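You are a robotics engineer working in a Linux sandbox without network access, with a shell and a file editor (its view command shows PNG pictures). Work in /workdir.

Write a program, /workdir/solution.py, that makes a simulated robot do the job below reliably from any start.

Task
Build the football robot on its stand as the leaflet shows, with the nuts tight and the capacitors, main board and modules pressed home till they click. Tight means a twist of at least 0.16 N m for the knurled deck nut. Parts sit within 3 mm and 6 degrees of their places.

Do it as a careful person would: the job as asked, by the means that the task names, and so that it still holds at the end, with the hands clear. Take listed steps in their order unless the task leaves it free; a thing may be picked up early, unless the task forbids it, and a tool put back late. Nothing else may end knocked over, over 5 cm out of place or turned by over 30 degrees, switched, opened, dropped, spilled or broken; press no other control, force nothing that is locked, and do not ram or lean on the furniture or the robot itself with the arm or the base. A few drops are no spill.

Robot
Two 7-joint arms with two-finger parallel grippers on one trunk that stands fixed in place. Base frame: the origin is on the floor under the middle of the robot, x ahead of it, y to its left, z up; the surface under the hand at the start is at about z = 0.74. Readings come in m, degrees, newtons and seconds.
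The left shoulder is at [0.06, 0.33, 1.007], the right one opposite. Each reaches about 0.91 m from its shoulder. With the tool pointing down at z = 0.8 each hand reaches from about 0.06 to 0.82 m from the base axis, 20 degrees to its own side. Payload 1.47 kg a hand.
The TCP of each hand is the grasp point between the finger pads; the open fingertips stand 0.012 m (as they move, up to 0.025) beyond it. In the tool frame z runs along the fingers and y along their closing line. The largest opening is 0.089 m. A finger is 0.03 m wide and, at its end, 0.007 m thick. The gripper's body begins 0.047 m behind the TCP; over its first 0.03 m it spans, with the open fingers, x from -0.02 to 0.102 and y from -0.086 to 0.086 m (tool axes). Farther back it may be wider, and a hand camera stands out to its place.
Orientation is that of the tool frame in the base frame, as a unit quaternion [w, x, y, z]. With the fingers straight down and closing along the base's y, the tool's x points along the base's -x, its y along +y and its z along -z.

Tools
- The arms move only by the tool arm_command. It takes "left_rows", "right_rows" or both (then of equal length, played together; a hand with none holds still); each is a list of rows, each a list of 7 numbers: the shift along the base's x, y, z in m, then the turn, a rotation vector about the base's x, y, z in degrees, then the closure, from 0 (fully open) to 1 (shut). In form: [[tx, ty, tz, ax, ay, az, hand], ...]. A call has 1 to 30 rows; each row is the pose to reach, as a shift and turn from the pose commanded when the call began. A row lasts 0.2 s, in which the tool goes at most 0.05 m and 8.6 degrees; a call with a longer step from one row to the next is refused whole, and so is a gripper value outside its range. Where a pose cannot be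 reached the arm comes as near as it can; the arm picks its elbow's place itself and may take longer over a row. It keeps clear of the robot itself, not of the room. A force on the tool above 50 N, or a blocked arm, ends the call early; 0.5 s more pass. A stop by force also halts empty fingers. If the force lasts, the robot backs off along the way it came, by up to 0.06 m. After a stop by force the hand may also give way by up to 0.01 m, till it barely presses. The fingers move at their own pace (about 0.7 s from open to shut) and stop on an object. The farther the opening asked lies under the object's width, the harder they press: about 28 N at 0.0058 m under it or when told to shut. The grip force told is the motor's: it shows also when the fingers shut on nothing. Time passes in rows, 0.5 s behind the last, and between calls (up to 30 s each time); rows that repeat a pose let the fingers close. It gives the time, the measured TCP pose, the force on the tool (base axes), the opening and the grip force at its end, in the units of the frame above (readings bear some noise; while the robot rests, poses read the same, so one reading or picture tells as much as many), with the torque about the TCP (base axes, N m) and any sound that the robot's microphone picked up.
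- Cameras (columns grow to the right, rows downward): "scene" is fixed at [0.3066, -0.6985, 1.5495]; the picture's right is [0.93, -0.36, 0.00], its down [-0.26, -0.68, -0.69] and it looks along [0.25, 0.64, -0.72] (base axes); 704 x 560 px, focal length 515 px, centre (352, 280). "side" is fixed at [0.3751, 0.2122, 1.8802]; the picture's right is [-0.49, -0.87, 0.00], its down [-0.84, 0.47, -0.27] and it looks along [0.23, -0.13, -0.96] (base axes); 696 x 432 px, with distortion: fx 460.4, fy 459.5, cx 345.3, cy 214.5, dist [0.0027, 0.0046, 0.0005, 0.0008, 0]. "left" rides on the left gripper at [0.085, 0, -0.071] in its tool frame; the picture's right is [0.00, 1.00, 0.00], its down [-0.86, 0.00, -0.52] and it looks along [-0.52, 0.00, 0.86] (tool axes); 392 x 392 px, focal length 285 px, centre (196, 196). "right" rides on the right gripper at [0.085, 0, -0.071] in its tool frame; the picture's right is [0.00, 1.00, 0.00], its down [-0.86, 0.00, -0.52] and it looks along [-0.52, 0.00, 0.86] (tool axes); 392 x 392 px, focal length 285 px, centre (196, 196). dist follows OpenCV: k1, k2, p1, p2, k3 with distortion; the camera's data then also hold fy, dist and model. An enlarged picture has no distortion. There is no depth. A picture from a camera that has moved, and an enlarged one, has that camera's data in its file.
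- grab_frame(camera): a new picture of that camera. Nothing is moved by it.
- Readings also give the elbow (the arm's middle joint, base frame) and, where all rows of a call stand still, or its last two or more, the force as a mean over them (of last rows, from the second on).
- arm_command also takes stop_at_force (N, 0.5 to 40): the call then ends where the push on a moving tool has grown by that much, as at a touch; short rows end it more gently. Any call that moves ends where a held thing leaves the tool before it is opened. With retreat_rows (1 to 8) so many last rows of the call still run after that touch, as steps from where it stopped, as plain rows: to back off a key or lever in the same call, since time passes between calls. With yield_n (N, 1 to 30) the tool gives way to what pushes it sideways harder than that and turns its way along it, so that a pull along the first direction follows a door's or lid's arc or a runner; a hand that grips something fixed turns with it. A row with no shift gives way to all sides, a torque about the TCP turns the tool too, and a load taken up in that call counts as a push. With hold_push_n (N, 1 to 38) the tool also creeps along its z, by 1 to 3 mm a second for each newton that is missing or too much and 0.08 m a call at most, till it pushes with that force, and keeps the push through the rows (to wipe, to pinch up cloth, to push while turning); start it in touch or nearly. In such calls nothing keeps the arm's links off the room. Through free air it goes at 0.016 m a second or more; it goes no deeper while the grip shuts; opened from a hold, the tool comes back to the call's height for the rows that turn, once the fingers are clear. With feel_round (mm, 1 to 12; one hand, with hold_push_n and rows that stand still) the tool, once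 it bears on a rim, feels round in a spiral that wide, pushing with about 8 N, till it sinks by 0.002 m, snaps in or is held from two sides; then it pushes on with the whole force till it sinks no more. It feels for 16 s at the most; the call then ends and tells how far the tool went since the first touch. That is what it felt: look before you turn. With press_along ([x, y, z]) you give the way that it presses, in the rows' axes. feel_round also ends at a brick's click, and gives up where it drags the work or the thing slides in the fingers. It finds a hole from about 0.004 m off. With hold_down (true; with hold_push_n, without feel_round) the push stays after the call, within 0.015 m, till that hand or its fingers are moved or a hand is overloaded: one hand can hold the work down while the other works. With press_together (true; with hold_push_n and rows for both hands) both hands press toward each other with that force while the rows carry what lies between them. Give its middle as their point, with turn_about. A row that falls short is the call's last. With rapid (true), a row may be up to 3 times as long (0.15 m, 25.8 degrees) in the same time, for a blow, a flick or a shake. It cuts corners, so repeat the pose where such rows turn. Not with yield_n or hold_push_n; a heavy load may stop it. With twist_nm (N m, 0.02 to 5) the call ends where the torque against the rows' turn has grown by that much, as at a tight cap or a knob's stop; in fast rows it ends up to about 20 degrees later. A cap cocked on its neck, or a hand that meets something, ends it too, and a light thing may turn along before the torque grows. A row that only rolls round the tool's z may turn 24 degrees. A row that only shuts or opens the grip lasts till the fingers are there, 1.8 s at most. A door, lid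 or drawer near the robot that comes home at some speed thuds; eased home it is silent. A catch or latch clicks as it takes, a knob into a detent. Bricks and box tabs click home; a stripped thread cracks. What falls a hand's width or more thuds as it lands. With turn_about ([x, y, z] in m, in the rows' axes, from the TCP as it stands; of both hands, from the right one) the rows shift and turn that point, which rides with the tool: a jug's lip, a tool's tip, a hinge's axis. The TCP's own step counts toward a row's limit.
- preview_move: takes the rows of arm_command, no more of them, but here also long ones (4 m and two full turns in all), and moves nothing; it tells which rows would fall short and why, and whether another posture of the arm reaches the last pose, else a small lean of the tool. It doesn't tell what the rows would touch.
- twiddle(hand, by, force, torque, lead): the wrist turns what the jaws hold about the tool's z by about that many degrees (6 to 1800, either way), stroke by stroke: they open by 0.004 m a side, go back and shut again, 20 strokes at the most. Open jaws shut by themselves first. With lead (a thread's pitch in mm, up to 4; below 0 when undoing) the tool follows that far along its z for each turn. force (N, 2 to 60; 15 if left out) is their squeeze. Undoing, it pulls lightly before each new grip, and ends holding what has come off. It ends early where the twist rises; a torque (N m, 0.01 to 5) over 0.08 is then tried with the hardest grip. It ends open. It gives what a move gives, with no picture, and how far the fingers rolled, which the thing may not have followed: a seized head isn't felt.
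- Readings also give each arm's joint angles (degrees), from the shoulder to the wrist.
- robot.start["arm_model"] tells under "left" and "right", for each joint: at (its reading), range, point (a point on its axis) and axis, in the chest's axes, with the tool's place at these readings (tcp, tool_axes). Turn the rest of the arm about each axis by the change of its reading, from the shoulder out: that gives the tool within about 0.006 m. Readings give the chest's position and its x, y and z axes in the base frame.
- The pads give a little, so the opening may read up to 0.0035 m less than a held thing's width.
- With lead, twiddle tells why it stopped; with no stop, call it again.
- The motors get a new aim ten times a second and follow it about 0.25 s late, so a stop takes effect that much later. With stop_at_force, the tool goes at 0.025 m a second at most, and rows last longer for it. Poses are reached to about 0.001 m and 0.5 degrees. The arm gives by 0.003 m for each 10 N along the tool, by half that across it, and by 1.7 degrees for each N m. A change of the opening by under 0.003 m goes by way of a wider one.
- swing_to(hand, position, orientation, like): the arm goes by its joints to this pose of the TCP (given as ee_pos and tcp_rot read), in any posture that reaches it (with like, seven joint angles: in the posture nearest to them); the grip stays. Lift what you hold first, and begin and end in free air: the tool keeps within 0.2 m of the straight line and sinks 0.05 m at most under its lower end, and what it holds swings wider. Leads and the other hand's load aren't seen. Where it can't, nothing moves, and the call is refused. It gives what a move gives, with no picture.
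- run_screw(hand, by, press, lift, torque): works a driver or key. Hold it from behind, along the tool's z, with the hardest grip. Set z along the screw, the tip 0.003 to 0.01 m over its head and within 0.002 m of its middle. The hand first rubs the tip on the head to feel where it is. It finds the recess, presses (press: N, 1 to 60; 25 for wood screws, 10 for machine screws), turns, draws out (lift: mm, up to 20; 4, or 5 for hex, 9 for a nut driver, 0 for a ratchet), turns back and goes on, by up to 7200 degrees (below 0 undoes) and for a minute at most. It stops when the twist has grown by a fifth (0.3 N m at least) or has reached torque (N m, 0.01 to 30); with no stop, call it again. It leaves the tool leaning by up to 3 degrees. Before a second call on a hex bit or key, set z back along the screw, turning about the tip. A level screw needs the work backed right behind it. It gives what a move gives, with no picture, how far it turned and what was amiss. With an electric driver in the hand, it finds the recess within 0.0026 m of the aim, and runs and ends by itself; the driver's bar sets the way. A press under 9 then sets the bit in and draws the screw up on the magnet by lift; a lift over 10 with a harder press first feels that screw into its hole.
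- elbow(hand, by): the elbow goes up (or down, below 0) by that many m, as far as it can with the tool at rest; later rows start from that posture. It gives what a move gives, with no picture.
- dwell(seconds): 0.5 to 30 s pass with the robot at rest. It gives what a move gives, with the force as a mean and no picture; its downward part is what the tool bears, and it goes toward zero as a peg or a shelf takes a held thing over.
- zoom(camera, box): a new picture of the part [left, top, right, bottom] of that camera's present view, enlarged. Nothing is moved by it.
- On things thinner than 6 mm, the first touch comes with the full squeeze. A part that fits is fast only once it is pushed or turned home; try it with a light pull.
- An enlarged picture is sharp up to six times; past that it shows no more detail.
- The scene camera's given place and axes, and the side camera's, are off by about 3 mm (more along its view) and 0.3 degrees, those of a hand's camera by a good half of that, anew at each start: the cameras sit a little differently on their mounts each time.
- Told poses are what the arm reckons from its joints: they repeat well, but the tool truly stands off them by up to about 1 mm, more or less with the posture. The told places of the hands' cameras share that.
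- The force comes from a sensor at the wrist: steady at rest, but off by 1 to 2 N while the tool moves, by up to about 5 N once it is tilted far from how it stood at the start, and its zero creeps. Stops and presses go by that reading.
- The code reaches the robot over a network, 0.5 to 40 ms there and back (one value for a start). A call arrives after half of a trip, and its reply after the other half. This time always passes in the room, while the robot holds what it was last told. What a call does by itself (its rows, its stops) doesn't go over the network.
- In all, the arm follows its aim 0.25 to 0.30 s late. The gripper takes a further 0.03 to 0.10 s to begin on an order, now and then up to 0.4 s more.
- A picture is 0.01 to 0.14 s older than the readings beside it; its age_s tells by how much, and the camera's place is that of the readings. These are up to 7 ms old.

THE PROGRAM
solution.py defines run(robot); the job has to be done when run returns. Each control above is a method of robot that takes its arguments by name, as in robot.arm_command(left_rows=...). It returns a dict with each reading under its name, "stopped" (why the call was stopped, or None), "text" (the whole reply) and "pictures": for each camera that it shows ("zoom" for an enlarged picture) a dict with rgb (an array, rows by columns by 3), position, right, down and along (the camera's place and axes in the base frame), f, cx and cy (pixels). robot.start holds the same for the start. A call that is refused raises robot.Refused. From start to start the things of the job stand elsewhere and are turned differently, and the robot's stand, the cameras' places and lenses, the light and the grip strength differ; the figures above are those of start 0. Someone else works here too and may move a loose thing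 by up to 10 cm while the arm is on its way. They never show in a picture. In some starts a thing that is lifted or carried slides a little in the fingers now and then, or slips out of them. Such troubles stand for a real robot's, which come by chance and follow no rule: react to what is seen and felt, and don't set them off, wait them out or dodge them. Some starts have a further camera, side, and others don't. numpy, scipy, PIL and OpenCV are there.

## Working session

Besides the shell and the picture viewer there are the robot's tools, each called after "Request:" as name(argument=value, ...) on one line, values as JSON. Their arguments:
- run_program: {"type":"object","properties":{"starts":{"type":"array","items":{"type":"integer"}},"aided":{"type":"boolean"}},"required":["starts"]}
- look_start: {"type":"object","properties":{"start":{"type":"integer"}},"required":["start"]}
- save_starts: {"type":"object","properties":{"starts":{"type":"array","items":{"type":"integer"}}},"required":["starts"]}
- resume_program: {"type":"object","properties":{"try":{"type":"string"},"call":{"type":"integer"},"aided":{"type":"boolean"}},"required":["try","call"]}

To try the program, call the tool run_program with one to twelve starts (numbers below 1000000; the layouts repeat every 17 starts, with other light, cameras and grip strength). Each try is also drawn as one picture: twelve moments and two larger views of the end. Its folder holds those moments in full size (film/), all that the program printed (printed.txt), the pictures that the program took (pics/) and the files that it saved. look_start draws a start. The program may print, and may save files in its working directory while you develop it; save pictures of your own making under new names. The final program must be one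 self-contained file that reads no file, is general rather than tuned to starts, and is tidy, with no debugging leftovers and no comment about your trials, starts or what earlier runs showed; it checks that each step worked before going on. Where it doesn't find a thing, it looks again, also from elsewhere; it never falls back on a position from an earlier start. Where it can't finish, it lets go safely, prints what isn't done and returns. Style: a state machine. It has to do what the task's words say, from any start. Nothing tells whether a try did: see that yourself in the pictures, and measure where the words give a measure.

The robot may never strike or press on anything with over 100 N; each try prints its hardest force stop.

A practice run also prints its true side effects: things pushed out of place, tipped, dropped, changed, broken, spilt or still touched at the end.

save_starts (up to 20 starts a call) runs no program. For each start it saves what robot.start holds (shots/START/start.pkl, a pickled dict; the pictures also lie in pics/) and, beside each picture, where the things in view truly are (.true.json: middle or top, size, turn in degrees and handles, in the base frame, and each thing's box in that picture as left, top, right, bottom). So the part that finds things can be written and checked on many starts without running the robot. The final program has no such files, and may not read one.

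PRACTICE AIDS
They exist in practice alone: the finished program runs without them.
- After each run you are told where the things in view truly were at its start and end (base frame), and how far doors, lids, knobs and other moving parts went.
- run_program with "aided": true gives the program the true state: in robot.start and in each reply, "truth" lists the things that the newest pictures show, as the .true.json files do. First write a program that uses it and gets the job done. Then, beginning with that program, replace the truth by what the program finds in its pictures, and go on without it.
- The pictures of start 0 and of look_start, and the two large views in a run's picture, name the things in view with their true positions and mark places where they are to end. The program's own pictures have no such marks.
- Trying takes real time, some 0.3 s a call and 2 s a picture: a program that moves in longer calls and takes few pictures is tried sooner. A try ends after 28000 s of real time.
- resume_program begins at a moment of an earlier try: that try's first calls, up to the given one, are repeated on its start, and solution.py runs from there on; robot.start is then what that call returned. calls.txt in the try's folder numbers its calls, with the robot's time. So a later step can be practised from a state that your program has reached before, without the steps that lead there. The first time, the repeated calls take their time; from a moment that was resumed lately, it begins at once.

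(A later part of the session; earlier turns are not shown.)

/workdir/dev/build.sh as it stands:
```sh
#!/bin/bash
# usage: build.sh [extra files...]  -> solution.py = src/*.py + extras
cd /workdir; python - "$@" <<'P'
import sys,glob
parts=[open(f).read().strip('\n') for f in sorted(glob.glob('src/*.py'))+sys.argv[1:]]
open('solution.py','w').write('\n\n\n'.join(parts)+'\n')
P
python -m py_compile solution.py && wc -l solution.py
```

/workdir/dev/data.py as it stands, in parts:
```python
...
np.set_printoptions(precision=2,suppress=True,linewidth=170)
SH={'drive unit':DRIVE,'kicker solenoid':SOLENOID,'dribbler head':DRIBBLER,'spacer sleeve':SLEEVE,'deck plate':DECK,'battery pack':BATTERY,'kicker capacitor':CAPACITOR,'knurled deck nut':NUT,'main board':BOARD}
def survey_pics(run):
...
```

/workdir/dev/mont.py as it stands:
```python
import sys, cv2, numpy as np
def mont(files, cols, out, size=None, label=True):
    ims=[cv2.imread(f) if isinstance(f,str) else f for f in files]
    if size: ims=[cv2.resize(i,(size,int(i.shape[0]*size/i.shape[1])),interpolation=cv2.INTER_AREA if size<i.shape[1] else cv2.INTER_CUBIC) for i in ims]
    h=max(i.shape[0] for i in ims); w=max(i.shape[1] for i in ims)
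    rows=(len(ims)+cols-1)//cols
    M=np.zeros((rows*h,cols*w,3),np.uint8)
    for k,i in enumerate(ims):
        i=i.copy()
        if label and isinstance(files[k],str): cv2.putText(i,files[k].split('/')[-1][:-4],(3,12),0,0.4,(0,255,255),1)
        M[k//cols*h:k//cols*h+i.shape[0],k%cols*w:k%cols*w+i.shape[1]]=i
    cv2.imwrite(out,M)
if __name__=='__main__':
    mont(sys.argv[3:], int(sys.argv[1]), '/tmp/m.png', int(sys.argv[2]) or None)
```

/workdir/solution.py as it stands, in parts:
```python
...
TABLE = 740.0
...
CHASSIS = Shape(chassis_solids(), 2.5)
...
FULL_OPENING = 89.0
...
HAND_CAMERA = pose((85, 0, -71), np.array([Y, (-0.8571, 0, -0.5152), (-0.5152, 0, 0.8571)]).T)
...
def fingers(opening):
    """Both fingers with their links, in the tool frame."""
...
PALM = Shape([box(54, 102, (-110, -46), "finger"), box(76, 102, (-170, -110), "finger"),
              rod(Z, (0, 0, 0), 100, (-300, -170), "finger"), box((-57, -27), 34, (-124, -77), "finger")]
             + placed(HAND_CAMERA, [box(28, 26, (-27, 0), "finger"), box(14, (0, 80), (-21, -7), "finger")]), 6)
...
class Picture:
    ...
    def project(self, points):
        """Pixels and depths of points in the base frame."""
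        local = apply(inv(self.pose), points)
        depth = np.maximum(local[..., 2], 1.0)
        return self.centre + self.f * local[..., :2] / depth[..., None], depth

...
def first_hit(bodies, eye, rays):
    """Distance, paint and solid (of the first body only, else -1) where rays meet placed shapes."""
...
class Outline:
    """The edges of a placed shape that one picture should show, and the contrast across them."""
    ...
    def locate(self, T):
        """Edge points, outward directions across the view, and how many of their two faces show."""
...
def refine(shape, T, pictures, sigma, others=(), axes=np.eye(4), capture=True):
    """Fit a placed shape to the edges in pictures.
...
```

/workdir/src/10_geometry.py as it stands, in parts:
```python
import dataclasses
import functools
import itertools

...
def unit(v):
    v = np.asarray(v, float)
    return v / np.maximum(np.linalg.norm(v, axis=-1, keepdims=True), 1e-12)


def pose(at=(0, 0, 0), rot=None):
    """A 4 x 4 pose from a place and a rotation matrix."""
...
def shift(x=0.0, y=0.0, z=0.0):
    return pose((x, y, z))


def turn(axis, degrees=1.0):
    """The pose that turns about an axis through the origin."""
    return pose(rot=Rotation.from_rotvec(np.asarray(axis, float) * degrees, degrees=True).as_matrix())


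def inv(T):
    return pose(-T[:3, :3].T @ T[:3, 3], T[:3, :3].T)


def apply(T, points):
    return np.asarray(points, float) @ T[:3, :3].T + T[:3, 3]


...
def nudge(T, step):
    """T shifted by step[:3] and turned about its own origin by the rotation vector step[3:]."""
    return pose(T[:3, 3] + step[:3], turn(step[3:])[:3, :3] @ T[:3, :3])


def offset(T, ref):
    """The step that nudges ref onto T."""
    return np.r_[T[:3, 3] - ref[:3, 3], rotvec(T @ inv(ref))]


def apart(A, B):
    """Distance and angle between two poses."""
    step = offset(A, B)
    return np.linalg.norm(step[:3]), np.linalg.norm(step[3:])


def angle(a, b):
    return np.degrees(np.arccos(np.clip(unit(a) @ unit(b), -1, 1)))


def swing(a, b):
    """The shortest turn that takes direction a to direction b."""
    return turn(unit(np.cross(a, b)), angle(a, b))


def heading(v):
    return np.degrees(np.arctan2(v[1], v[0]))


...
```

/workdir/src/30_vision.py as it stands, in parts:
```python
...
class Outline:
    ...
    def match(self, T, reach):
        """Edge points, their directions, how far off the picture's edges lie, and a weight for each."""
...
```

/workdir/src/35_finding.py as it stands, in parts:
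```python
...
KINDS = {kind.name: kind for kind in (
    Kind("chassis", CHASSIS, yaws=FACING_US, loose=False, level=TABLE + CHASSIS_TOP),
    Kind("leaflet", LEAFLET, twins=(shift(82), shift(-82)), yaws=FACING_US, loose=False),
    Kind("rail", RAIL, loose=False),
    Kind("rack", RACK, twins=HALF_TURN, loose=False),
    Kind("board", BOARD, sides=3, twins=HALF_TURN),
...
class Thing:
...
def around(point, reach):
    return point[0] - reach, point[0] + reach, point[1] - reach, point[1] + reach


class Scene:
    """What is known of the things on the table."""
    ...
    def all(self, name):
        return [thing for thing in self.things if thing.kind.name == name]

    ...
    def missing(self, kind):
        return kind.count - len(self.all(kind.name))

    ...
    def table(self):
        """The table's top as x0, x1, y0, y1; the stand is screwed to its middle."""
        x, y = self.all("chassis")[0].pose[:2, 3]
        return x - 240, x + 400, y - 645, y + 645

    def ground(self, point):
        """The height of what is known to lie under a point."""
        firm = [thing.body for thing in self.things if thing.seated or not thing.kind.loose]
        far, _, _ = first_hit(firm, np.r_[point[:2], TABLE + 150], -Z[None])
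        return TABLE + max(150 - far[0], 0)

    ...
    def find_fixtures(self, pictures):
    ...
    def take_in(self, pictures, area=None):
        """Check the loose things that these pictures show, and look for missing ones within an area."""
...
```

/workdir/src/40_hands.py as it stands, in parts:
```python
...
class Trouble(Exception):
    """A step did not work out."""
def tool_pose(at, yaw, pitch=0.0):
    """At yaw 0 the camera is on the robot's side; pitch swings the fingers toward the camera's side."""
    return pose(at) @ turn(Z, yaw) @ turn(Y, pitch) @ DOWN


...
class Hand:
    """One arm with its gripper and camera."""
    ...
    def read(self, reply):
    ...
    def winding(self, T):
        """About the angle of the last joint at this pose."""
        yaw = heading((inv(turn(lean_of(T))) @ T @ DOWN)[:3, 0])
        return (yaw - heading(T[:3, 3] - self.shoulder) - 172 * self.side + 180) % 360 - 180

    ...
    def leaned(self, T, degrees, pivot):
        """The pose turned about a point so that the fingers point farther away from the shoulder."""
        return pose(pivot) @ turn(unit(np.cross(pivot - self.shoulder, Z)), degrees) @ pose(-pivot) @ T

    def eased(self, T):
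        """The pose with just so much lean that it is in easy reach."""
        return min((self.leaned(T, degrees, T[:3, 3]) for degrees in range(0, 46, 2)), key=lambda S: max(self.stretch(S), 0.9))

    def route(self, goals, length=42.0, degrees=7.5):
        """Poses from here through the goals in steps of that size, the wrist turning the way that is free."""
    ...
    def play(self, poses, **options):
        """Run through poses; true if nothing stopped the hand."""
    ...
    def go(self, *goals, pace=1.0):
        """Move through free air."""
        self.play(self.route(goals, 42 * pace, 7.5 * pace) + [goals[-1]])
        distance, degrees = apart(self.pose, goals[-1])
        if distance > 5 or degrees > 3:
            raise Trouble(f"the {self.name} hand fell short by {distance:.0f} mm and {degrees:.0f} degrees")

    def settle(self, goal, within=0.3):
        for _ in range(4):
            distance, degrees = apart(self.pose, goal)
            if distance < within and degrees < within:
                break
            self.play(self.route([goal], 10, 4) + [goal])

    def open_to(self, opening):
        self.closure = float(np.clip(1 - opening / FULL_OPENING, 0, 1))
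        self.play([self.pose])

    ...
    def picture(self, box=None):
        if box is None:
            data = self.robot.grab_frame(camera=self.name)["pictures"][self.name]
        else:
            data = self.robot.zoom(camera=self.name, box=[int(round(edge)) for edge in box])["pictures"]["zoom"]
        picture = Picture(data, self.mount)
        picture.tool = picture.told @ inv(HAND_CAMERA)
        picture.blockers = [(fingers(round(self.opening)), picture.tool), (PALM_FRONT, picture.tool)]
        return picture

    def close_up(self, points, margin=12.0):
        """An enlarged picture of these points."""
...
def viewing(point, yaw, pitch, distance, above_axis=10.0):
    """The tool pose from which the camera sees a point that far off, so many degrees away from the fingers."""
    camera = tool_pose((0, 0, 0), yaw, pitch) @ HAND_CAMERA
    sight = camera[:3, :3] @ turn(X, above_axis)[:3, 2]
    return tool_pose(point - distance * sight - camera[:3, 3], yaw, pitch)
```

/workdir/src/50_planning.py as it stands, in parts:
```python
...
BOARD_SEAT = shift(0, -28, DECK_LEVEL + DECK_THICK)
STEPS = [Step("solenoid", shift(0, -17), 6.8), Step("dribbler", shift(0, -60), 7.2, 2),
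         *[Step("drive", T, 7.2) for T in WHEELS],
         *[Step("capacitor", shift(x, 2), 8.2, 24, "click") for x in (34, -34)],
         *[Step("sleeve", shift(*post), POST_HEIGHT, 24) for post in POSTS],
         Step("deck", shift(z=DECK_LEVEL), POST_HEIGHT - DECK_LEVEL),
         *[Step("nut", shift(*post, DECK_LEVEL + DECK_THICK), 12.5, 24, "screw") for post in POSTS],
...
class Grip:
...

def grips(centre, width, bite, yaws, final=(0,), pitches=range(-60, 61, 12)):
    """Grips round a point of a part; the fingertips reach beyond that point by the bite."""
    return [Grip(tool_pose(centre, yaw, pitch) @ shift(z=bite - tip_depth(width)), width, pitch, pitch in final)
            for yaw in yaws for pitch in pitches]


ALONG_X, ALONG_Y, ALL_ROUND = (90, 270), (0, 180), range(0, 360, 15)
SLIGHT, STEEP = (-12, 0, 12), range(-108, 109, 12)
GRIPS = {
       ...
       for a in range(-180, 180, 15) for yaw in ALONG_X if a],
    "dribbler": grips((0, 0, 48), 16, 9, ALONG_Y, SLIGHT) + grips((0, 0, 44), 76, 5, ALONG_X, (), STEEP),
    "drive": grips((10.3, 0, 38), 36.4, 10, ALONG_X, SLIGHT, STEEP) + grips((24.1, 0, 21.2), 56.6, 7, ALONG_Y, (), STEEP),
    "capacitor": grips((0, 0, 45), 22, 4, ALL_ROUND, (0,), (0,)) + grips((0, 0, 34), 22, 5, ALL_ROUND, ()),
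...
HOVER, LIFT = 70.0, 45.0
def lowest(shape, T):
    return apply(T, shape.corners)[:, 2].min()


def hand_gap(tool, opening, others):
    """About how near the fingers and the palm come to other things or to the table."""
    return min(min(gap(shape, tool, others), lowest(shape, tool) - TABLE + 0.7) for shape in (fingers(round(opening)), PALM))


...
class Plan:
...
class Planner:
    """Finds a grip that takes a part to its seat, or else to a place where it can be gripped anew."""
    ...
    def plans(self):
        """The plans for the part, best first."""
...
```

```bash
cd /workdir && python - <<'E'
p='src/50_planning.py'; s=open(p).read()
s=s.replace("pitches=range(-60, 61, 12)):","pitches=range(-108, 109, 12)):")
s=s.replace("SLIGHT, STEEP = (-12, 0, 12), range(-108, 109, 12)","SLIGHT = (-12, 0, 12)")
s=s.replace(", (), STEEP)",", ())").replace(", SLIGHT, STEEP)",", SLIGHT)")
open(p,'w').write(s)
E
cat > src/60_job.py <<'E'
# ---------------------------------------------------------------- the job

State = enum.Enum("State", "SURVEY CALIBRATE CHOOSE INSPECT PLAN PICK STAGE ALIGN INSERT PRESS SCREW VERIFY "
                           "RECOVER FINISH DONE")


class Job:
    """The state machine: each state is a method that returns the next state."""

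    def __init__(self, robot):
        self.robot, self.scene = robot, Scene()
        self.hands = [Hand(robot, "left"), Hand(robot, "right")]
        self.hand, self.steps = self.hands[0], list(STEPS)
        self.thing = self.way = self.held = None
        self.handlings, self.shunned = 0, []

    def run(self, state=State.SURVEY):
        while state is not State.DONE:
            state = self.advance(state)

    def advance(self, state):
        try:
            return getattr(self, state.name.lower())()
        except (Trouble, self.robot.Refused) as trouble:
            print(f"{state.name.lower()}: {trouble}")
            return State.RECOVER

    @property
    def step(self):
        return self.steps[0]

    @property
    def chassis(self):
        return self.scene.all("chassis")[0]

    # -- getting about

    def use(self, hand):
        """Give the table to this hand."""
        for other in self.hands:
            if other is not hand and apart(other.pose, other.rest)[0] > 20:
                self.hand = other
                self.travel(other.rest)
        self.hand = hand

    def travel(self, goal):
        """Up, across and down to a pose, over all that stands on the table."""
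        hand, level = self.hand, self.scene.level(self.thing if self.held is not None else None) + 18
        riders = [(fingers(round(hand.opening)), np.eye(4)), (PALM, np.eye(4))]
        riders += [(self.thing.kind.shape, self.held)] if self.held is not None else []

        def raised(T):
            for _ in range(3):
                T = hand.eased(shift(z=max(level - min(lowest(shape, T @ S) for shape, S in riders), 0)) @ T)
            return T

        hand.go(*map(raised, [hand.pose, *hand.route([goal], 150, 40)]), goal)

    def outlooks(self, hand, point, distance, count):
        """Poses from which the hand's camera sees a point from well different sides."""
        options, level, bodies = [], self.scene.level() + 15, self.scene.bodies()
        tall = [thing.body for thing in self.scene.things if np.linalg.norm(thing.middle - point) > 0.6 * thing.kind.shape.radius]
        for yaw, pitch, lean in itertools.product(range(0, 360, 20), (-24, -12, 6), (0, 15, 30, 45)):
            T = hand.leaned(viewing(point, yaw, pitch, distance), lean, point)
            eye = (T @ HAND_CAMERA)[:3, 3]
            slant, strain = angle(eye - point, Z), hand.strain(T)
            if strain < 0.9 and slant < 60 and lowest(fingers(89), T) > level:
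                hidden = first_hit(tall, eye, unit(point - eye)[None])[0][0] < distance - 25
                options.append((0.4 * strain ** 2 + abs(slant - 36) / 40 + lean / 100 + hidden, eye - point, T))
        chosen = []
        while options and len(chosen) < count:
            best = min(range(len(options)), key=lambda k: options[k][0]
                       - sum(min(angle(options[k][1], sight), 60) for _, sight, _ in chosen) / 30)
            option = options.pop(best)
            if hand_gap(option[2], FULL_OPENING, bodies) > 20:
                chosen.append(option)
        return sorted((T for _, _, T in chosen), key=lambda T: hand.winding(T) * np.sign(-hand.winding(hand.pose)))

    def look_round(self, point, reach, distance, count, hand=None):
        """Pictures of what lies within reach of a point."""
        hand = hand or min(self.hands, key=lambda hand: np.linalg.norm(point - hand.shoulder) - 40 * (hand is self.hand))
        self.use(hand)
        pictures = []
        for T in self.outlooks(hand, point, distance, count):
            try:
                self.travel(T)
            except Trouble:
                if hand.stopped:
                    raise
            pictures.append(hand.close_up(point[None], reach))
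        return pictures

    # -- finding things

    def survey(self):
        pictures = []
        for hand in self.hands:
            self.use(hand)
            for k, y in enumerate((560, 455, 325, 195, 65)):
                x, lean = ((480, 10), (570, -1))[k % 2]
                camera = shift(x, y * hand.side, 1185) @ turn(Y, -lean) @ tool_pose((0, 0, 0), 90 * hand.side, 17)
                hand.go(camera @ shift(*-HAND_CAMERA[:3, 3]))
                pictures += [hand.picture((0, 0, 236, 236)), hand.picture((156, 0, 392, 236))]
            if hand is self.hands[0]:
                hand.go(tool_pose((540, -10, 1120), 0, -30))
                pictures.append(hand.picture())
        self.scene.find_fixtures(pictures)
        if not self.scene.all("chassis"):
            raise Trouble("the chassis is not to be seen")
        self.scene.take_in(pictures)
        return State.CALIBRATE

    def calibrate(self):
        poses = []
        for hand in self.hands[::-1]:
            middle = self.chassis.pose[:3, 3]
            pictures = self.look_round(middle, 105, 280, 4, hand) + self.look_round(middle, 105, 420, 1, hand)
            poses.append(calibrate(hand.mount, pictures, *self.chassis.body))
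        self.chassis.pose = nudge(poses[0], offset(poses[1], poses[0]) / 2)
        return State.CHOOSE

    def loose(self):
        return [thing for thing in self.scene.all(self.step.name) if not thing.seated]

    def choose(self):
        if not self.steps:
            return State.FINISH
        if not self.loose():
            return State.SURVEY
        seat = (self.chassis.pose @ self.step.seat)[:3, 3]
        self.thing = min(self.loose(), key=lambda thing: np.linalg.norm(thing.middle - seat) - 20 * thing.middle[2])
        return State.INSPECT

    def inspect(self):
        place = self.thing.middle
        for reach, distance in ((self.thing.kind.shape.radius + 45, 270), (190, 400)):
            self.scene.take_in(self.look_round(place, reach, distance, 3), around(place, reach))
            near = [thing for thing in self.loose() if np.linalg.norm(thing.middle - place) < reach - 20]
            if near:
                self.thing = min(near, key=lambda thing: np.linalg.norm(thing.middle - place))
                return State.PLAN if distance < 300 and np.linalg.norm(self.thing.middle - place) < 30 else State.INSPECT
        return State.CHOOSE

    def plan(self):
        for self.way in Planner(self.scene, self.hands, self.thing, self.step, self.shunned).plans():
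            return State.PICK
        raise Trouble(f"there is no way to take the {self.step.name}")

    # -- handling

    def pick(self):
        hand, grip, thing = self.way.hand, self.way.grip, self.thing
        shape, others = thing.kind.shape, self.scene.bodies(thing)
        self.use(hand)
        hand.open_to(self.way.opening)
        self.travel(thing.pose @ grip.tool @ shift(z=-HOVER))
        picture = hand.close_up(apply(thing.pose, shape.corners))
        thing.pose, borne = refine(shape, thing.pose, [picture], (0.8, 0.8, 0.3, 0.3, 0.3, 0.1 if shape.round else 1), others)
        self.log("hover", borne, thing, picture)
        if borne < 0.5 * thing.borne:
            return State.INSPECT
        tool = thing.pose @ grip.tool
        if not hand.feel_to(tool @ shift(z=-8), tool, force=7):
            raise Trouble("the fingers met something")
        hand.settle(tool)
        hand.open_to(0)
        self.log("grip", hand.opening, grip.width, hand.force)
        if not -4.5 < hand.opening - grip.width < 2:
            raise Trouble(f"the fingers closed to {hand.opening:.0f} mm")
        self.held = centred(inv(hand.pose) @ thing.pose, grip)
        hand.go(shift(z=LIFT) @ hand.pose, pace=0.4)
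        self.check_hold()
        return State.ALIGN if self.way.final else State.STAGE

    def check_hold(self, picture=None):
        """See how the part sits in the fingers."""
        hand, shape = self.hand, self.thing.kind.shape
        picture = picture or hand.close_up(apply(hand.pose @ self.held, shape.corners), 6)
        T, borne = refine(shape, picture.tool @ self.held, [picture], (0.7, 0.4, 0.4, 0.4, 1.5, 0.1 if shape.round else 0.5), axes=picture.tool)
        self.log("held", borne, offset(inv(picture.tool) @ T, self.held), hand.opening, (picture, shape, T))
        self.held, self.thing.pose = inv(picture.tool) @ T, T

    def let_go(self, extra):
        hand = self.hand
        self.thing.pose, self.held = hand.pose @ self.held, None
        hand.open_to(self.way.grip.width + extra)
        hand.go(hand.pose @ shift(z=-HOVER), pace=0.4)

    def stage(self):
        hand, shape, goal = self.hand, self.thing.kind.shape, self.way.goal
        self.travel(shift(z=25) @ goal @ inv(self.held))
        self.check_hold()
        if hand.feel_to(shift(z=-4) @ goal @ inv(self.held), force=4):
            raise Trouble("the part did not come to rest")
        self.log("staged", hand.force, lowest(shape, hand.pose @ self.held))
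        self.let_go(10)
        return State.INSPECT

    def align(self):
        hand, shape, step = self.hand, self.thing.kind.shape, self.step
        in_chassis = inv(self.chassis.pose) @ self.way.goal
        self.travel(shift(z=step.rise) @ self.way.goal @ inv(self.held))
        hand.go(shift(z=step.entry + 8) @ self.way.goal @ inv(self.held), pace=0.4)
        self.check_hold()
        picture = hand.picture((66, 60, 326, 320))
        frame, borne = refine(CHASSIS, self.chassis.pose, [picture], (0.7, 0.7, 0.4, 0.1, 0.1, 0.3), self.scene.bodies(self.chassis))
        self.log("frame", borne, offset(frame, self.chassis.pose), (picture, CHASSIS, frame))
        self.way.goal = frame @ in_chassis
        return State.INSERT

    def insert(self):
        hand, step = self.hand, self.step
        home = self.way.goal @ inv(self.held)

        def height():
            return (hand.pose @ self.held)[2, 3] - self.way.goal[2, 3]

        hand.settle(shift(z=step.entry + 3) @ home)
        hand.feel_to(shift(z=-3) @ home, force=5)
        self.log("down", height(), offset(hand.pose, home), hand.force, hand.torque, hand.text[:200])
        if height() > 1.5:
            hand.play([hand.pose] * 3, hold_push_n=12, feel_round=3, press_along=[0, 0, -1])
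            self.log("felt", height(), offset(hand.pose, home), hand.force, hand.torque, hand.text[:400])
        if step.finish == "screw":
            return State.SCREW
        if step.finish == "click":
            return State.PRESS
        self.let_go(5)
        return State.VERIFY

    def press(self):
        hand = self.hand
        hand.feel_to(shift(z=-14) @ hand.pose, force=35)
        self.log("pressed", (hand.pose @ self.held)[2, 3] - self.way.goal[2, 3], hand.force, hand.text)
        hand.go(shift(z=1) @ self.way.goal @ inv(self.held), pace=0.2)
        self.let_go(5)
        return State.VERIFY

    def screw(self):
        return State.FINISH

    def verify(self):
        hand, thing = self.hand, self.thing
        picture = hand.close_up(apply(thing.pose, thing.kind.shape.corners), 25)
        T, borne = refine(thing.kind.shape, self.way.goal, [picture], (1, 1, 1, 2, 2, 2), self.scene.bodies(thing))
        self.log("seated", borne, offset(T, self.way.goal), (picture, thing.kind.shape, T))
        thing.pose, thing.seated = self.way.goal, True
        self.steps.pop(0)
        return State.CHOOSE

    def recover(self):
        return State.DONE

    def finish(self):
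        return State.DONE

    def log(self, *what):
        pass


def centred(held, grip):
    """The pose that a part takes in the tool frame as the fingers close on it."""
    meant = held @ grip.tool
    square = pose(meant[:3, 3] * [1, 0, 1]) @ swing(meant[:3, 1], Y) @ pose(rot=meant[:3, :3])
    return square @ inv(grip.tool)


def run(robot):
    Job(robot).run()
E
python - <<'E'
p='/workdir/src/40_hands.py'; s=open(p).read()
s=s.replace('''    def settle(self''','''    def feel_to(self, *goals, force):
        """Move slowly till the push grows by that force; true if the hand arrived without."""
        return self.play(self.route(goals, 5, 3), stop_at_force=force)

    def settle(self''')
open(p,'w').write(s)
p='/workdir/src/35_finding.py'; s=open(p).read()
s=s.replace('''    def ground(self''','''    def level(self, but=None):
        """A height over all that stands on the table, the leaflet aside."""
        tops = [apply(thing.pose, thing.kind.shape.corners)[:, 2].max() for thing in self.things
                if thing is not but and thing.kind.name != "leaflet"]
        return max(tops + [TABLE + 110])

    def ground(self''')
open(p,'w').write(s)
p='/workdir/src/10_geometry.py'; s=open(p).read()
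s=s.replace("import dataclasses\n","import dataclasses\nimport enum\n")
open(p,'w').write(s)
E
cat > dev/x_dev.py <<'E'
def run(robot):
    import pickle, time, os, json
    np.set_printoptions(precision=2,suppress=True,linewidth=200)
    RESUME=globals().get('RESUME'); truth={}
    class Spy:
        Refused=robot.Refused; n=0; start=dict(robot.start); last=robot.start
        def __getattr__(s,name):
            def f(**k):
                s.n+=1
                r=getattr(robot,name)(**k)
                if 'left_ee_pos' in r: s.last=r
                s.truth=r.get('truth') or getattr(s,'truth_',[]); s.truth_=s.truth
                return r
            return f
    spy=Spy(); spy.truth_=spy.truth=[]
    if RESUME:
        d=pickle.loads(RESUME); spy.start=d['start']; spy.n=d['n']
    job=Job(spy); state=State.SURVEY
    def dump(state):
        sc=job.scene; w=job.way
        d=dict(n=spy.n,state=state.name,start={k:v for k,v in spy.start.items() if k not in('pictures','truth')},last={k:v for k,v in spy.last.items() if k not in('pictures','truth')},
            things=[(t.kind.name,t.pose,t.borne,t.merit,t.seated) for t in sc.things],thing=sc.things.index(job.thing) if job.thing in sc.things else None,
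            mounts=[h.mount.error for h in job.hands],closure=[h.closure for h in job.hands],hand=job.hands.index(job.hand),steps=[STEPS.index(s) for s in job.steps],held=job.held,
            way=w and (job.hands.index(w.hand),(w.grip.tool,w.grip.width,w.grip.pitch,w.grip.final),w.opening,w.goal,w.final),
            extra={k:v for k,v in vars(job).items() if isinstance(v,(int,float,bool,np.ndarray)) and k!='held'})
        pickle.dump(d,open(f'state_{spy.n:04d}_{state.name}.pkl','wb'))
    if RESUME:
        sc=job.scene; sc.things=[Thing(KINDS[n],*r) for n,*r in d['things']]; job.thing=None if d['thing'] is None else sc.things[d['thing']]
        for h,m,c in zip(job.hands,d['mounts'],d['closure']): h.mount.error=m; h.closure=c; h.read(d['last'])
        job.hand=job.hands[d['hand']]; job.steps=[STEPS[k] for k in d['steps']]; job.held=d['held']; spy.last=d['last']; vars(job).update(d['extra'])
        if d['way']: a,g,o,goal,fin=d['way']; job.way=Plan(job.hands[a],Grip(*g),o,goal,fin)
        state=State[d['state']]
    TN={'drive':'drive unit','solenoid':'kicker solenoid','dribbler':'dribbler head','sleeve':'spacer sleeve','deck':'deck plate','battery':'battery pack','capacitor':'kicker capacitor','nut':'knurled deck nut','board':'main board'}
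    def vs_truth(kind,T):
        c=apply(T,kind.shape.middle); tt=[t for t in spy.truth if t['name']==TN.get(kind.name)]
        if not tt: return ''
        t=min(tt,key=lambda t:np.linalg.norm(np.array(t['centre'])*1000-c))
        return f"[truth-est {(np.array(t['centre'])*1000-c).round(1)} tilt {t['tilt']}/{angle(T[:3,2],Z):.0f} yaw {t['yaw']}/{heading(T[:3,0]):.0f}]"
    def save(tag,p,shape,T):
        im=np.ascontiguousarray(p.rgb[...,::-1]); o=Outline(p,shape,T,[t.body for t in job.scene.things if t.kind.shape is not shape])
        if len(o.index):
            for q,s in zip(p.project(o.locate(T)[0])[0],o.signed): cv2.circle(im,tuple(int(round(x*8)) for x in q),7,(0,255,0) if s else (255,0,255),-1,cv2.LINE_AA,3)
        cv2.imwrite(f'v_{spy.n:04d}_{tag}.jpg',im)
    def log(tag,*what):
        out=[]
        for w in what:
            if isinstance(w,tuple) and isinstance(w[0],Picture): save(tag,*w)
            elif isinstance(w,Picture): save(tag,w,*job.thing.body)
            elif isinstance(w,Thing): out.append(vs_truth(w.kind,w.pose))
            elif isinstance(w,(float,np.floating)): out.append(f'{w:.2f}')
            elif isinstance(w,str): out.append(' '.join(l for l in w.split('\n') if not l.startswith(('left_','right_','chest','time:','left j','right j'))))
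            else: out.append(str(w))
        print('    ',spy.n,tag,*out,flush=True)
    job.log=log
    t0=time.time()
    if 'before' in globals(): state=before(job,state,spy) or state
    while state is not State.DONE:
        dump(state)
        if 'stop' in globals() and stop(job,state): break
        print(spy.n,state.name,job.step.name if job.steps else '',f't{time.time()-t0:.0f}',flush=True)
        was=state; state=job.advance(state)
        if was is State.SURVEY: print('   ',' '.join(f'{t.kind.name} {t.merit:.2f}' for t in job.scene.things),'MISSING',[k.name for k in KINDS.values() if job.scene.missing(k)])
        if was is State.CALIBRATE: print('   ',[offset(h.mount.error,np.eye(4)) for h in job.hands],job.chassis.pose[:3,3],heading(job.chassis.pose[:3,0]))
        if was is State.INSPECT and job.thing: print(f'    {job.thing.middle.round(0)} merit {job.thing.merit:.2f} borne {job.thing.borne:.2f}',vs_truth(job.thing.kind,job.thing.pose))
        if was is State.PLAN and state is State.PICK:
            w=job.way; print('   ',w.hand.name,f'w{w.grip.width} p{w.grip.pitch} open {w.opening:.0f} final {w.final} goal {w.goal[:3,3].round(0)}')
E
cat > dev/mk.py <<'E'
"""usage: mk.py [RUN CALL] [-s 'stop expr'] [-x extra.py] -> solution.py with the dev harness"""
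import sys,glob,subprocess,argparse
a=argparse.ArgumentParser(); a.add_argument('run',nargs='?'); a.add_argument('call',nargs='?',type=int); a.add_argument('-s'); a.add_argument('-x'); a.add_argument('-t'); a=a.parse_args()
x=''
if a.run:
    fs=sorted(glob.glob(f'/workdir/runs/{a.run}*/**/state_{a.call:04d}_{a.t or "*"}.pkl',recursive=True),key=lambda f:__import__('os').path.getmtime(f)); print(fs[0])
    x+=f'RESUME={open(fs[0],"rb").read()!r}\n'
if a.s: x+=f'def stop(job,state):\n    return {a.s}\n'
if a.x: x+=open(a.x).read()
open('/tmp/x.py','w').write(x+'\n')
subprocess.run(['bash','/workdir/dev/build.sh','/tmp/x.py','dev/x_dev.py'])
E
python dev/mk.py -s "len(job.steps)<=len(STEPS)-3"
```

```text
1726 solution.py
```

Request:
run_program(starts=[0], aided=true)

```text
start 0: the program ran to its end; ended at 343 s after 153 calls; force stops 0; side effects: none; picture: runs/010_start0/film.png
truly, at the start (base frame, m): drive unit middle [0.79, 0.404, 0.759], turned 60.0 degrees; drive unit middle [0.433, 0.415, 0.759], turned 88.0 degrees; drive unit middle [0.508, 0.041, 0.768], turned 179.0 degrees; drive unit middle [0.411, 0.253, 0.759], turned 127.0 degrees; kicker solenoid middle [0.459, -0.076, 0.754], turned -147.0 degrees; dribbler head middle [0.546, -0.32, 0.767], turned 32.0 degrees; spacer sleeve middle [0.759, -0.188, 0.778], turned -88.0 degrees; spacer sleeve middle [0.76, -0.242, 0.778], turned -88.0 degrees; spacer sleeve middle [0.762, -0.297, 0.778], turned -88.0 degrees; deck plate middle [0.654, 0.169, 0.747], turned -101.0 degrees; battery pack middle [0.671, -0.446, 0.795], turned -90.0 degrees; kicker capacitor middle [0.486, -0.452, 0.765], turned -101.0 degrees; kicker capacitor middle [0.648, -0.176, 0.765], turned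 -56.0 degrees; knurled deck nut middle [0.598, -0.424, 0.747], turned 134.0 degrees; knurled deck nut middle [0.593, -0.196, 0.747], turned 66.0 degrees; knurled deck nut middle [0.495, -0.148, 0.747], turned -116.0 degrees
truly, at the end (base frame, m): drive unit middle [0.79, 0.404, 0.759], turned 60.0 degrees; drive unit middle [0.433, 0.415, 0.759], turned 88.0 degrees; drive unit middle [0.682, -0.096, 0.792], turned -43.0 degrees; drive unit middle [0.411, 0.253, 0.759], turned 127.0 degrees; kicker solenoid middle [0.607, -0.051, 0.782], turned -89.0 degrees; dribbler head middle [0.575, -0.052, 0.795], turned 90.0 degrees; spacer sleeve middle [0.759, -0.188, 0.778], turned -88.0 degrees; spacer sleeve middle [0.76, -0.242, 0.778], turned -88.0 degrees; spacer sleeve middle [0.762, -0.297, 0.778], turned -88.0 degrees; deck plate middle [0.654, 0.169, 0.747], turned -101.0 degrees; battery pack middle [0.671, -0.446, 0.795], turned -90.0 degrees; kicker capacitor middle [0.486, -0.452, 0.765], turned -101.0 degrees; kicker capacitor middle [0.648, -0.176, 0.765], turned -56.0 degrees; knurled deck nut middle [0.598, -0.424, 0.747], turned 134.0 degrees; knurled deck nut middle [0.593, -0.196, 0.747], turned 66.0 degrees; knurled deck nut middle [0.495, -0.148, 0.747], turned -116.0 degrees
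6.6 ] -89.99767774637469
61 CHOOSE solenoid t189
61 INSPECT solenoid t189
    [457. -77. 754.] merit 1.46 borne 0.46 [truth-est [1.7 0.8 0.3] tilt 0/1 yaw -147.0/-147]
69 PLAN solenoid t215
    right w24.7 p0 open 41 final True goal [618. -51. 767.]
69 PICK solenoid t215
     72 hover 0.51 [truth-est [1.1 1.2 0.4] tilt 0/1 yaw -147.0/-147]
     78 grip 26.00 24.70 [-0.17 -0.28  0.22]
     80 held 0.50 [-0.39 -0.28  0.14 -0.01 -1.45 -0.07] 26.00
80 ALIGN solenoid t229
     83 held 0.44 [ 0.01 -0.11  0.03  0.02 -0.22 -0.08] 26.00
     84 frame 0.48 [-0.44  0.23 -0.2  -0.01 -0.02 -0.02]
84 INSERT solenoid t237
     89 down 1.72 [0.18 0.8  1.71 0.26 0.19 0.05] [-0.2  0.1  0.2] [ 0.01 -0.02  0.02] 
     90 felt 1.11 [0.28 0.9  1.11 0.02 0.19 0.73] [0.48 0.55 6.34] [-0.02  0.24 -0.07] 
92 VERIFY solenoid t273
     93 seated 0.35 [ 0.23 -0.7   0.3   0.34 -1.75  0.26]
93 CHOOSE dribbler t274
93 INSPECT dribbler t274
    [ 546. -321.  766.] merit 1.61 borne 0.59 [truth-est [0.2 0.7 0.9] tilt 0/0 yaw 32.0/32]
99 PLAN dribbler t289
    right w16 p0 open 32 final True goal [575. -51. 767.]
99 PICK dribbler t289
     102 hover 0.68 [truth-est [-0.1  0.3  1. ] tilt 0/0 yaw 32.0/32]
     108 grip 16.00 16 [-0.27 -0.54  0.26]
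     110 held 0.68 [-0.14 -0.56  0.05  0.24 -0.39 -0.14] 16.00
110 ALIGN dribbler t304
     113 held 0.44 [ 0.   -0.14  0.    0.11 -0.07  0.07] 16.00
     114 frame 0.37 [-0.76 -0.62 -0.02 -0.01 -0.   -0.  ]
114 INSERT dribbler t312
     119 down 0.16 [-0.55 -0.67  0.15  0.16 -0.16 -0.09] [-0.7 -0.4  0.5] [ 0.03 -0.03  0.03] 
121 VERIFY dribbler t320
     122 seated 0.59 [ 0.67 -1.14  0.02  0.03 -1.15 -0.24]
122 CHOOSE drive t321
122 INSPECT drive t321
    [508.  41. 767.] merit 1.52 borne 0.60 [truth-est [0.4 0.2 0.8] tilt 13/13 yaw 179.0/179]
129 PLAN drive t344
    right w36.4 p0 open 52 final True goal [677. -91. 767.]
129 PICK drive t344
     134 hover 0.55 [truth-est [1.5 1.2 0.8] tilt 13/13 yaw 179.0/179]
     140 grip 36.40 36.40 [-0.41 -0.37  0.2 ]
     142 held 0.55 [-1.19 -0.35 -0.28 -0.27 -0.02 -0.08] 36.40
142 ALIGN drive t368
     146 held 0.50 [-0.    0.01 -0.08 -0.02  0.47 -0.08] 36.40
     147 frame 0.37 [-0.37 -0.16  0.13  0.   -0.01  0.02]
147 INSERT drive t382
     149 down 10.03 [ 0.43  0.17 10.    0.02  0.15 -0.07] [ 0.1 -0.1 -0.5] [ 0.02 -0.07  0.01] 
     150 felt 0.07 [-1.37  2.27  0.1   0.1  -0.32  0.8 ] [-0.41 -0.59  5.28] [ 0.05 -0.07  0.02] 
152 VERIFY drive t398
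     153 seated 0.58 [-0.79  0.41 -0.56 -0.05 -0.72  0.81]
```

```bash
cd /workdir && ls runs/010_start0 runs/010_start0/* | head -70; head -8 runs/010_start0/printed.txt | cut -c1-600; sed -n 84,95p runs/010_start0/calls.txt; sed -n 146,153p runs/010_start0/calls.txt
```

```text
runs/010_start0/calls.txt
runs/010_start0/film.png
runs/010_start0/printed.txt
runs/010_start0/solution.py
runs/010_start0/state_0000_SURVEY.pkl
runs/010_start0/state_0036_CALIBRATE.pkl
runs/010_start0/state_0061_CHOOSE.pkl
runs/010_start0/state_0061_INSPECT.pkl
runs/010_start0/state_0069_PICK.pkl
runs/010_start0/state_0069_PLAN.pkl
runs/010_start0/state_0080_ALIGN.pkl
runs/010_start0/state_0084_INSERT.pkl
runs/010_start0/state_0092_VERIFY.pkl
runs/010_start0/state_0093_CHOOSE.pkl
runs/010_start0/state_0093_INSPECT.pkl
runs/010_start0/state_0099_PICK.pkl
runs/010_start0/state_0099_PLAN.pkl
runs/010_start0/state_0110_ALIGN.pkl
runs/010_start0/state_0114_INSERT.pkl
runs/010_start0/state_0121_VERIFY.pkl
runs/010_start0/state_0122_CHOOSE.pkl
runs/010_start0/state_0122_INSPECT.pkl
runs/010_start0/state_0129_PICK.pkl
runs/010_start0/state_0129_PLAN.pkl
runs/010_start0/state_0142_ALIGN.pkl
runs/010_start0/state_0147_INSERT.pkl
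runs/010_start0/state_0152_VERIFY.pkl
runs/010_start0/state_0153_CHOOSE.pkl
runs/010_start0/v_0072_hover.jpg
runs/010_start0/v_0080_held.jpg
runs/010_start0/v_0083_held.jpg
runs/010_start0/v_0084_frame.jpg
runs/010_start0/v_0093_seated.jpg
runs/010_start0/v_0102_hover.jpg
runs/010_start0/v_0110_held.jpg
runs/010_start0/v_0113_held.jpg
runs/010_start0/v_0114_frame.jpg
runs/010_start0/v_0122_seated.jpg
runs/010_start0/v_0134_hover.jpg
runs/010_start0/v_0142_held.jpg
runs/010_start0/v_0146_held.jpg
runs/010_start0/v_0147_frame.jpg
runs/010_start0/v_0153_seated.jpg

runs/010_start0:
calls.txt
film
film.png
pics
printed.txt
solution.py
state_0000_SURVEY.pkl
state_0036_CALIBRATE.pkl
state_0061_CHOOSE.pkl
state_0061_INSPECT.pkl
state_0069_PICK.pkl
state_0069_PLAN.pkl
state_0080_ALIGN.pkl
state_0084_INSERT.pkl
state_0092_VERIFY.pkl
state_0093_CHOOSE.pkl
state_0093_INSPECT.pkl
state_0099_PICK.pkl
state_0099_PLAN.pkl
state_0110_ALIGN.pkl
state_0114_INSERT.pkl
state_0121_VERIFY.pkl
state_0122_CHOOSE.pkl
state_0122_INSPECT.pkl
state_0129_PICK.pkl
0 SURVEY solenoid t0
    chassis 1.45 leaflet 1.40 rail 1.44 rack 1.55 board 1.71 dribbler 1.65 solenoid 1.42 deck 1.67 sleeve 1.73 sleeve 1.73 sleeve 1.70 gyro 1.71 radio 1.75 drive 1.69 drive 1.66 drive 1.64 drive 1.52 capacitor 1.49 capacitor 1.39 nut 1.57 nut 1.55 battery 1.32 nut 1.16 MISSING []
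36 CALIBRATE solenoid t102
    [array([ 0.63, -1.53, -0.2 , -0.2 ,  0.12,  0.04]), array([-1.1 , -0.34, -1.07, -0.02, -0.03, -0.07])] [634.98 -51.07 766.6 ] -89.99767774637469
61 CHOOSE solenoid t189
61 INSPECT solenoid t189
    [457. -77. 754.] merit 1.46 borne 0.46 [truth-est [1.7 0.8 0.3] tilt 0/1 yaw -147.0/-147]
69 PLAN solenoid t215
84 197.7 s zoom
85 198.8 s arm_command
86 199.7 s arm_command
87 200.7 s arm_command
88 201.6 s arm_command
89 203.0 s arm_command
90 220.1 s arm_command
91 221.9 s arm_command
92 223.8 s arm_command
93 223.8 s zoom
94 229.2 s arm_command
95 229.2 s zoom
146 332.0 s zoom
147 332.2 s zoom
148 333.3 s arm_command
149 334.4 s arm_command
150 340.1 s arm_command
151 341.3 s arm_command
152 343.2 s arm_command
153 343.2 s zoom
```

View /workdir/runs/010_start0/film.png

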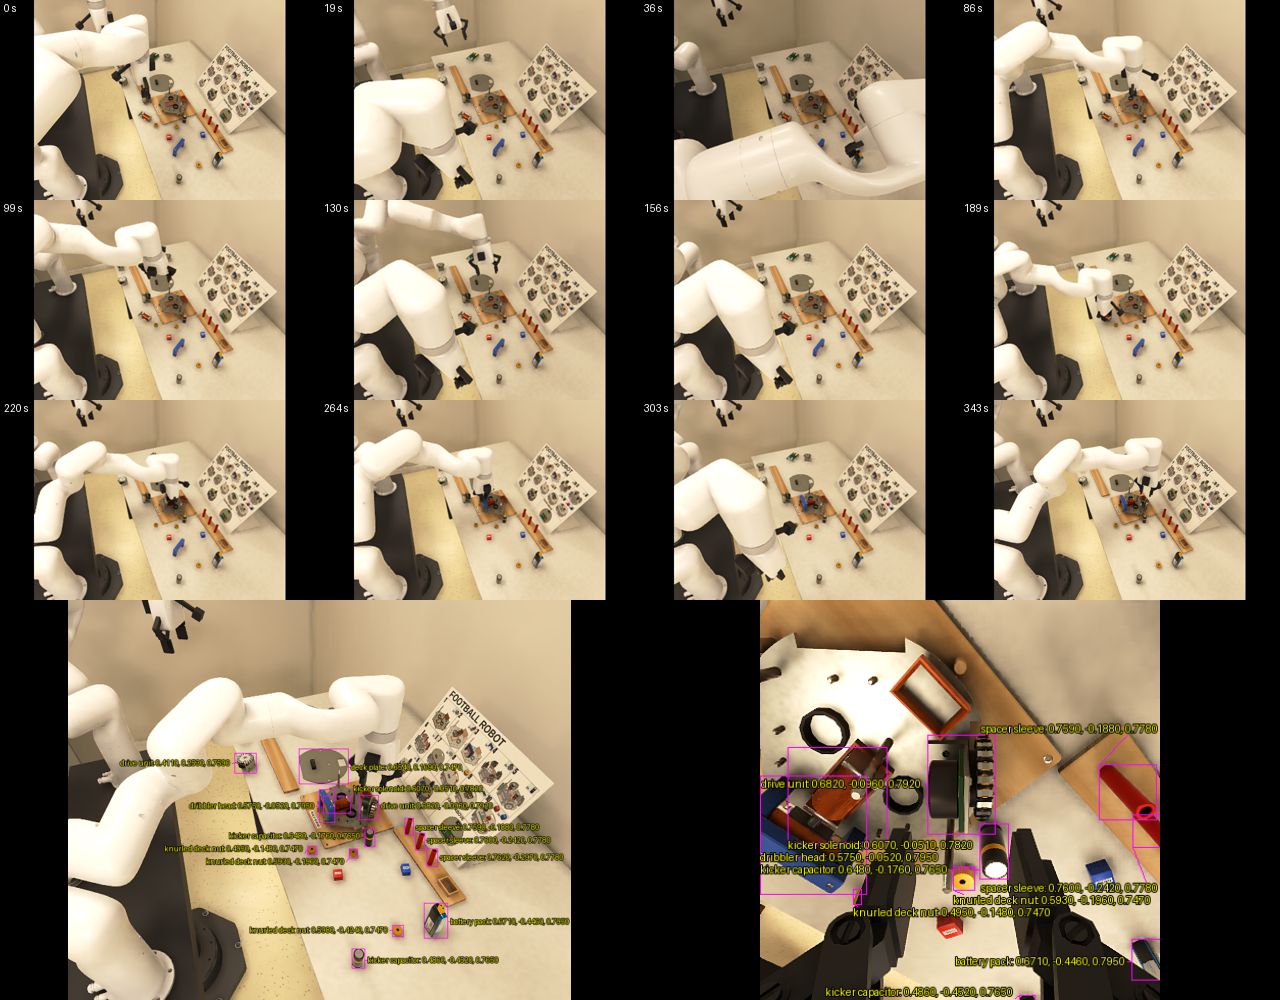

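```bash
cd /workdir && python dev/mont.py 5 330 runs/010_start0/v_*.jpg
```

```text
(no output)
```

View /tmp/m.png

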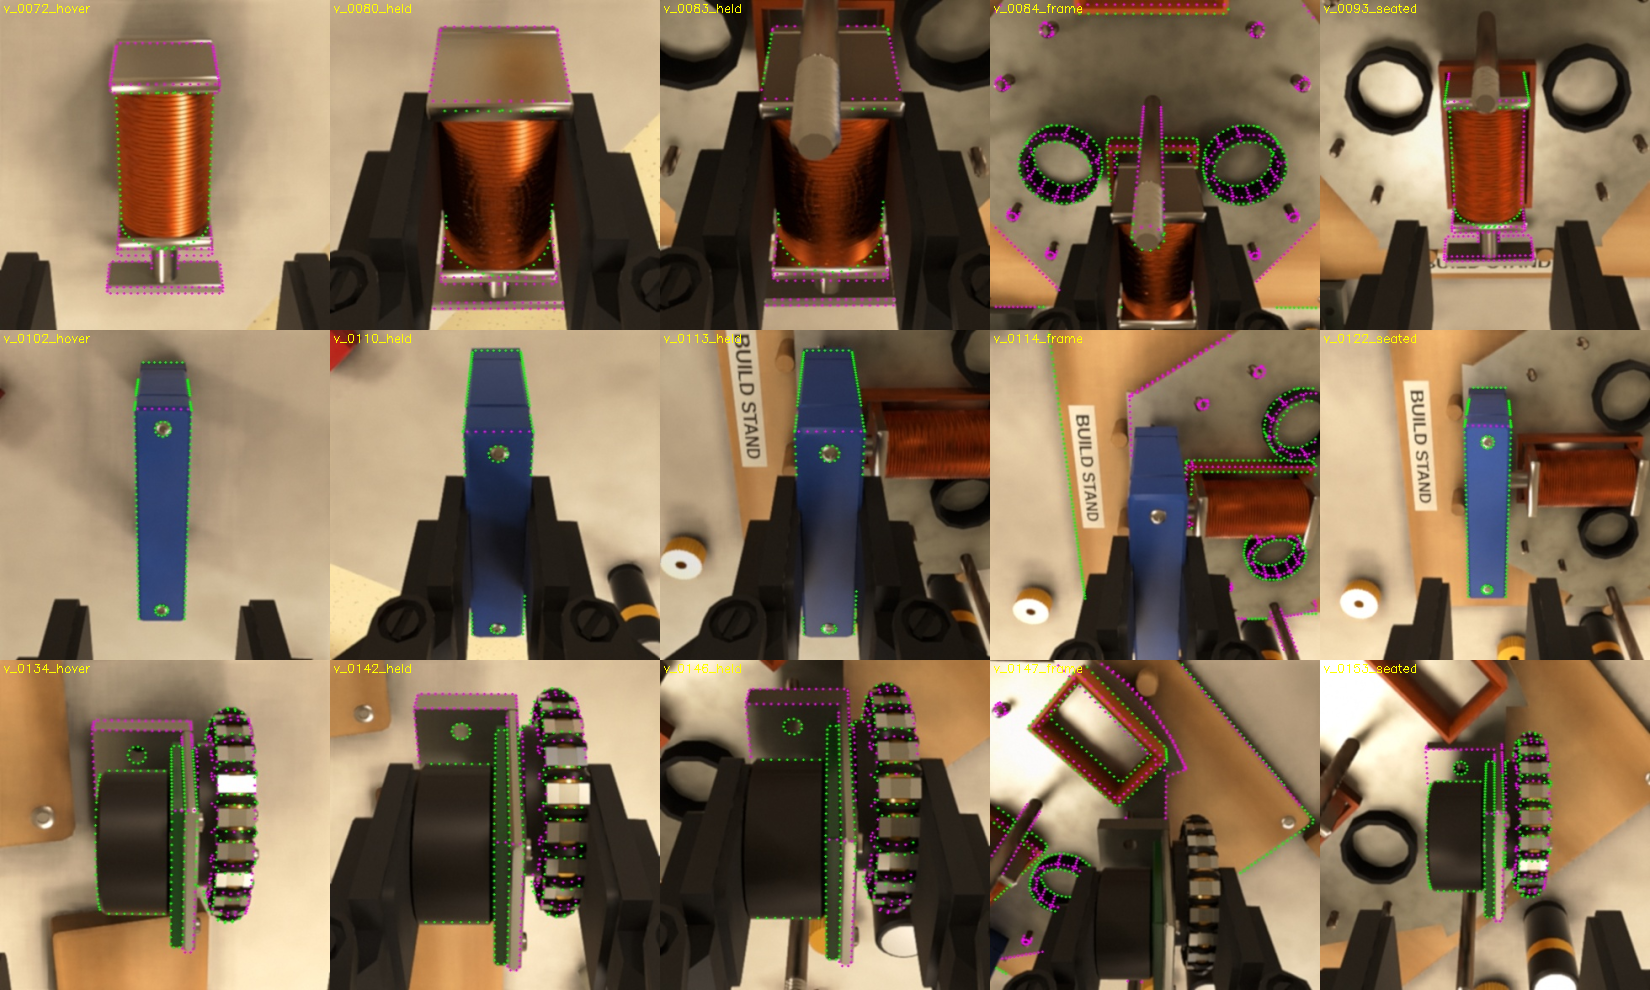

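```bash
cd /workdir && python - <<'E'
p='src/40_hands.py'; s=open(p).read()
s=s.replace('''    def feel_to(self, *goals, force):''','''    def feel_to(self, *goals, force, stride=5.0):''').replace("self.route(goals, 5, 3)","self.route(goals, stride, 3)")
open(p,'w').write(s)
p='src/60_job.py'; s=open(p).read()
s=s.replace('''        hand.settle(shift(z=step.entry + 3) @ home)
        hand.feel_to(shift(z=-3) @ home, force=5)
        self.log("down", height(), offset(hand.pose, home), hand.force, hand.torque, hand.text[:200])
        if height() > 1.5:''','''        hand.settle(shift(z=step.entry + 4) @ home)
        self.log("over", height(), offset(hand.pose, home))
        hand.feel_to(shift(z=-3) @ home, force=5, stride=1.5)
        self.log("down", height(), offset(hand.pose, home), hand.force, hand.torque, hand.stopped)
        if height() > (2.5 if step.finish == "rest" else step.entry - 2):''')
s=s.replace("hand.force, hand.torque, hand.text[:400])","hand.force, hand.torque, hand.stopped, hand.text)")
s=s.replace("hand.feel_to(shift(z=-14) @ hand.pose, force=35)","hand.feel_to(shift(z=-18) @ hand.pose, force=35, stride=1.5)")
s=s.replace("hand.force, hand.text)\n        hand.go(shift(z=1)","hand.force, hand.stopped, hand.text)\n        hand.go(shift(z=1)")
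s=s.replace("if hand.feel_to(shift(z=-4) @ goal @ inv(self.held), force=4):","if hand.feel_to(shift(z=-4) @ goal @ inv(self.held), force=4, stride=2):")
open(p,'w').write(s)
p='dev/x_dev.py'; s=open(p).read()
s=s.replace("if not l.startswith(('left_','right_','chest','time:','left j','right j'))","if not __import__('re').match(r'(left|right)[_ ](ee|tcp|wrist|mean|open|finger|joint|elbow)|chest|time:',l)")
open(p,'w').write(s)
E
python dev/mk.py 010 153 -s "state is State.SCREW"
```

```text
1728 solution.py
/workdir/runs/010_start0/state_0153_CHOOSE.pkl
```

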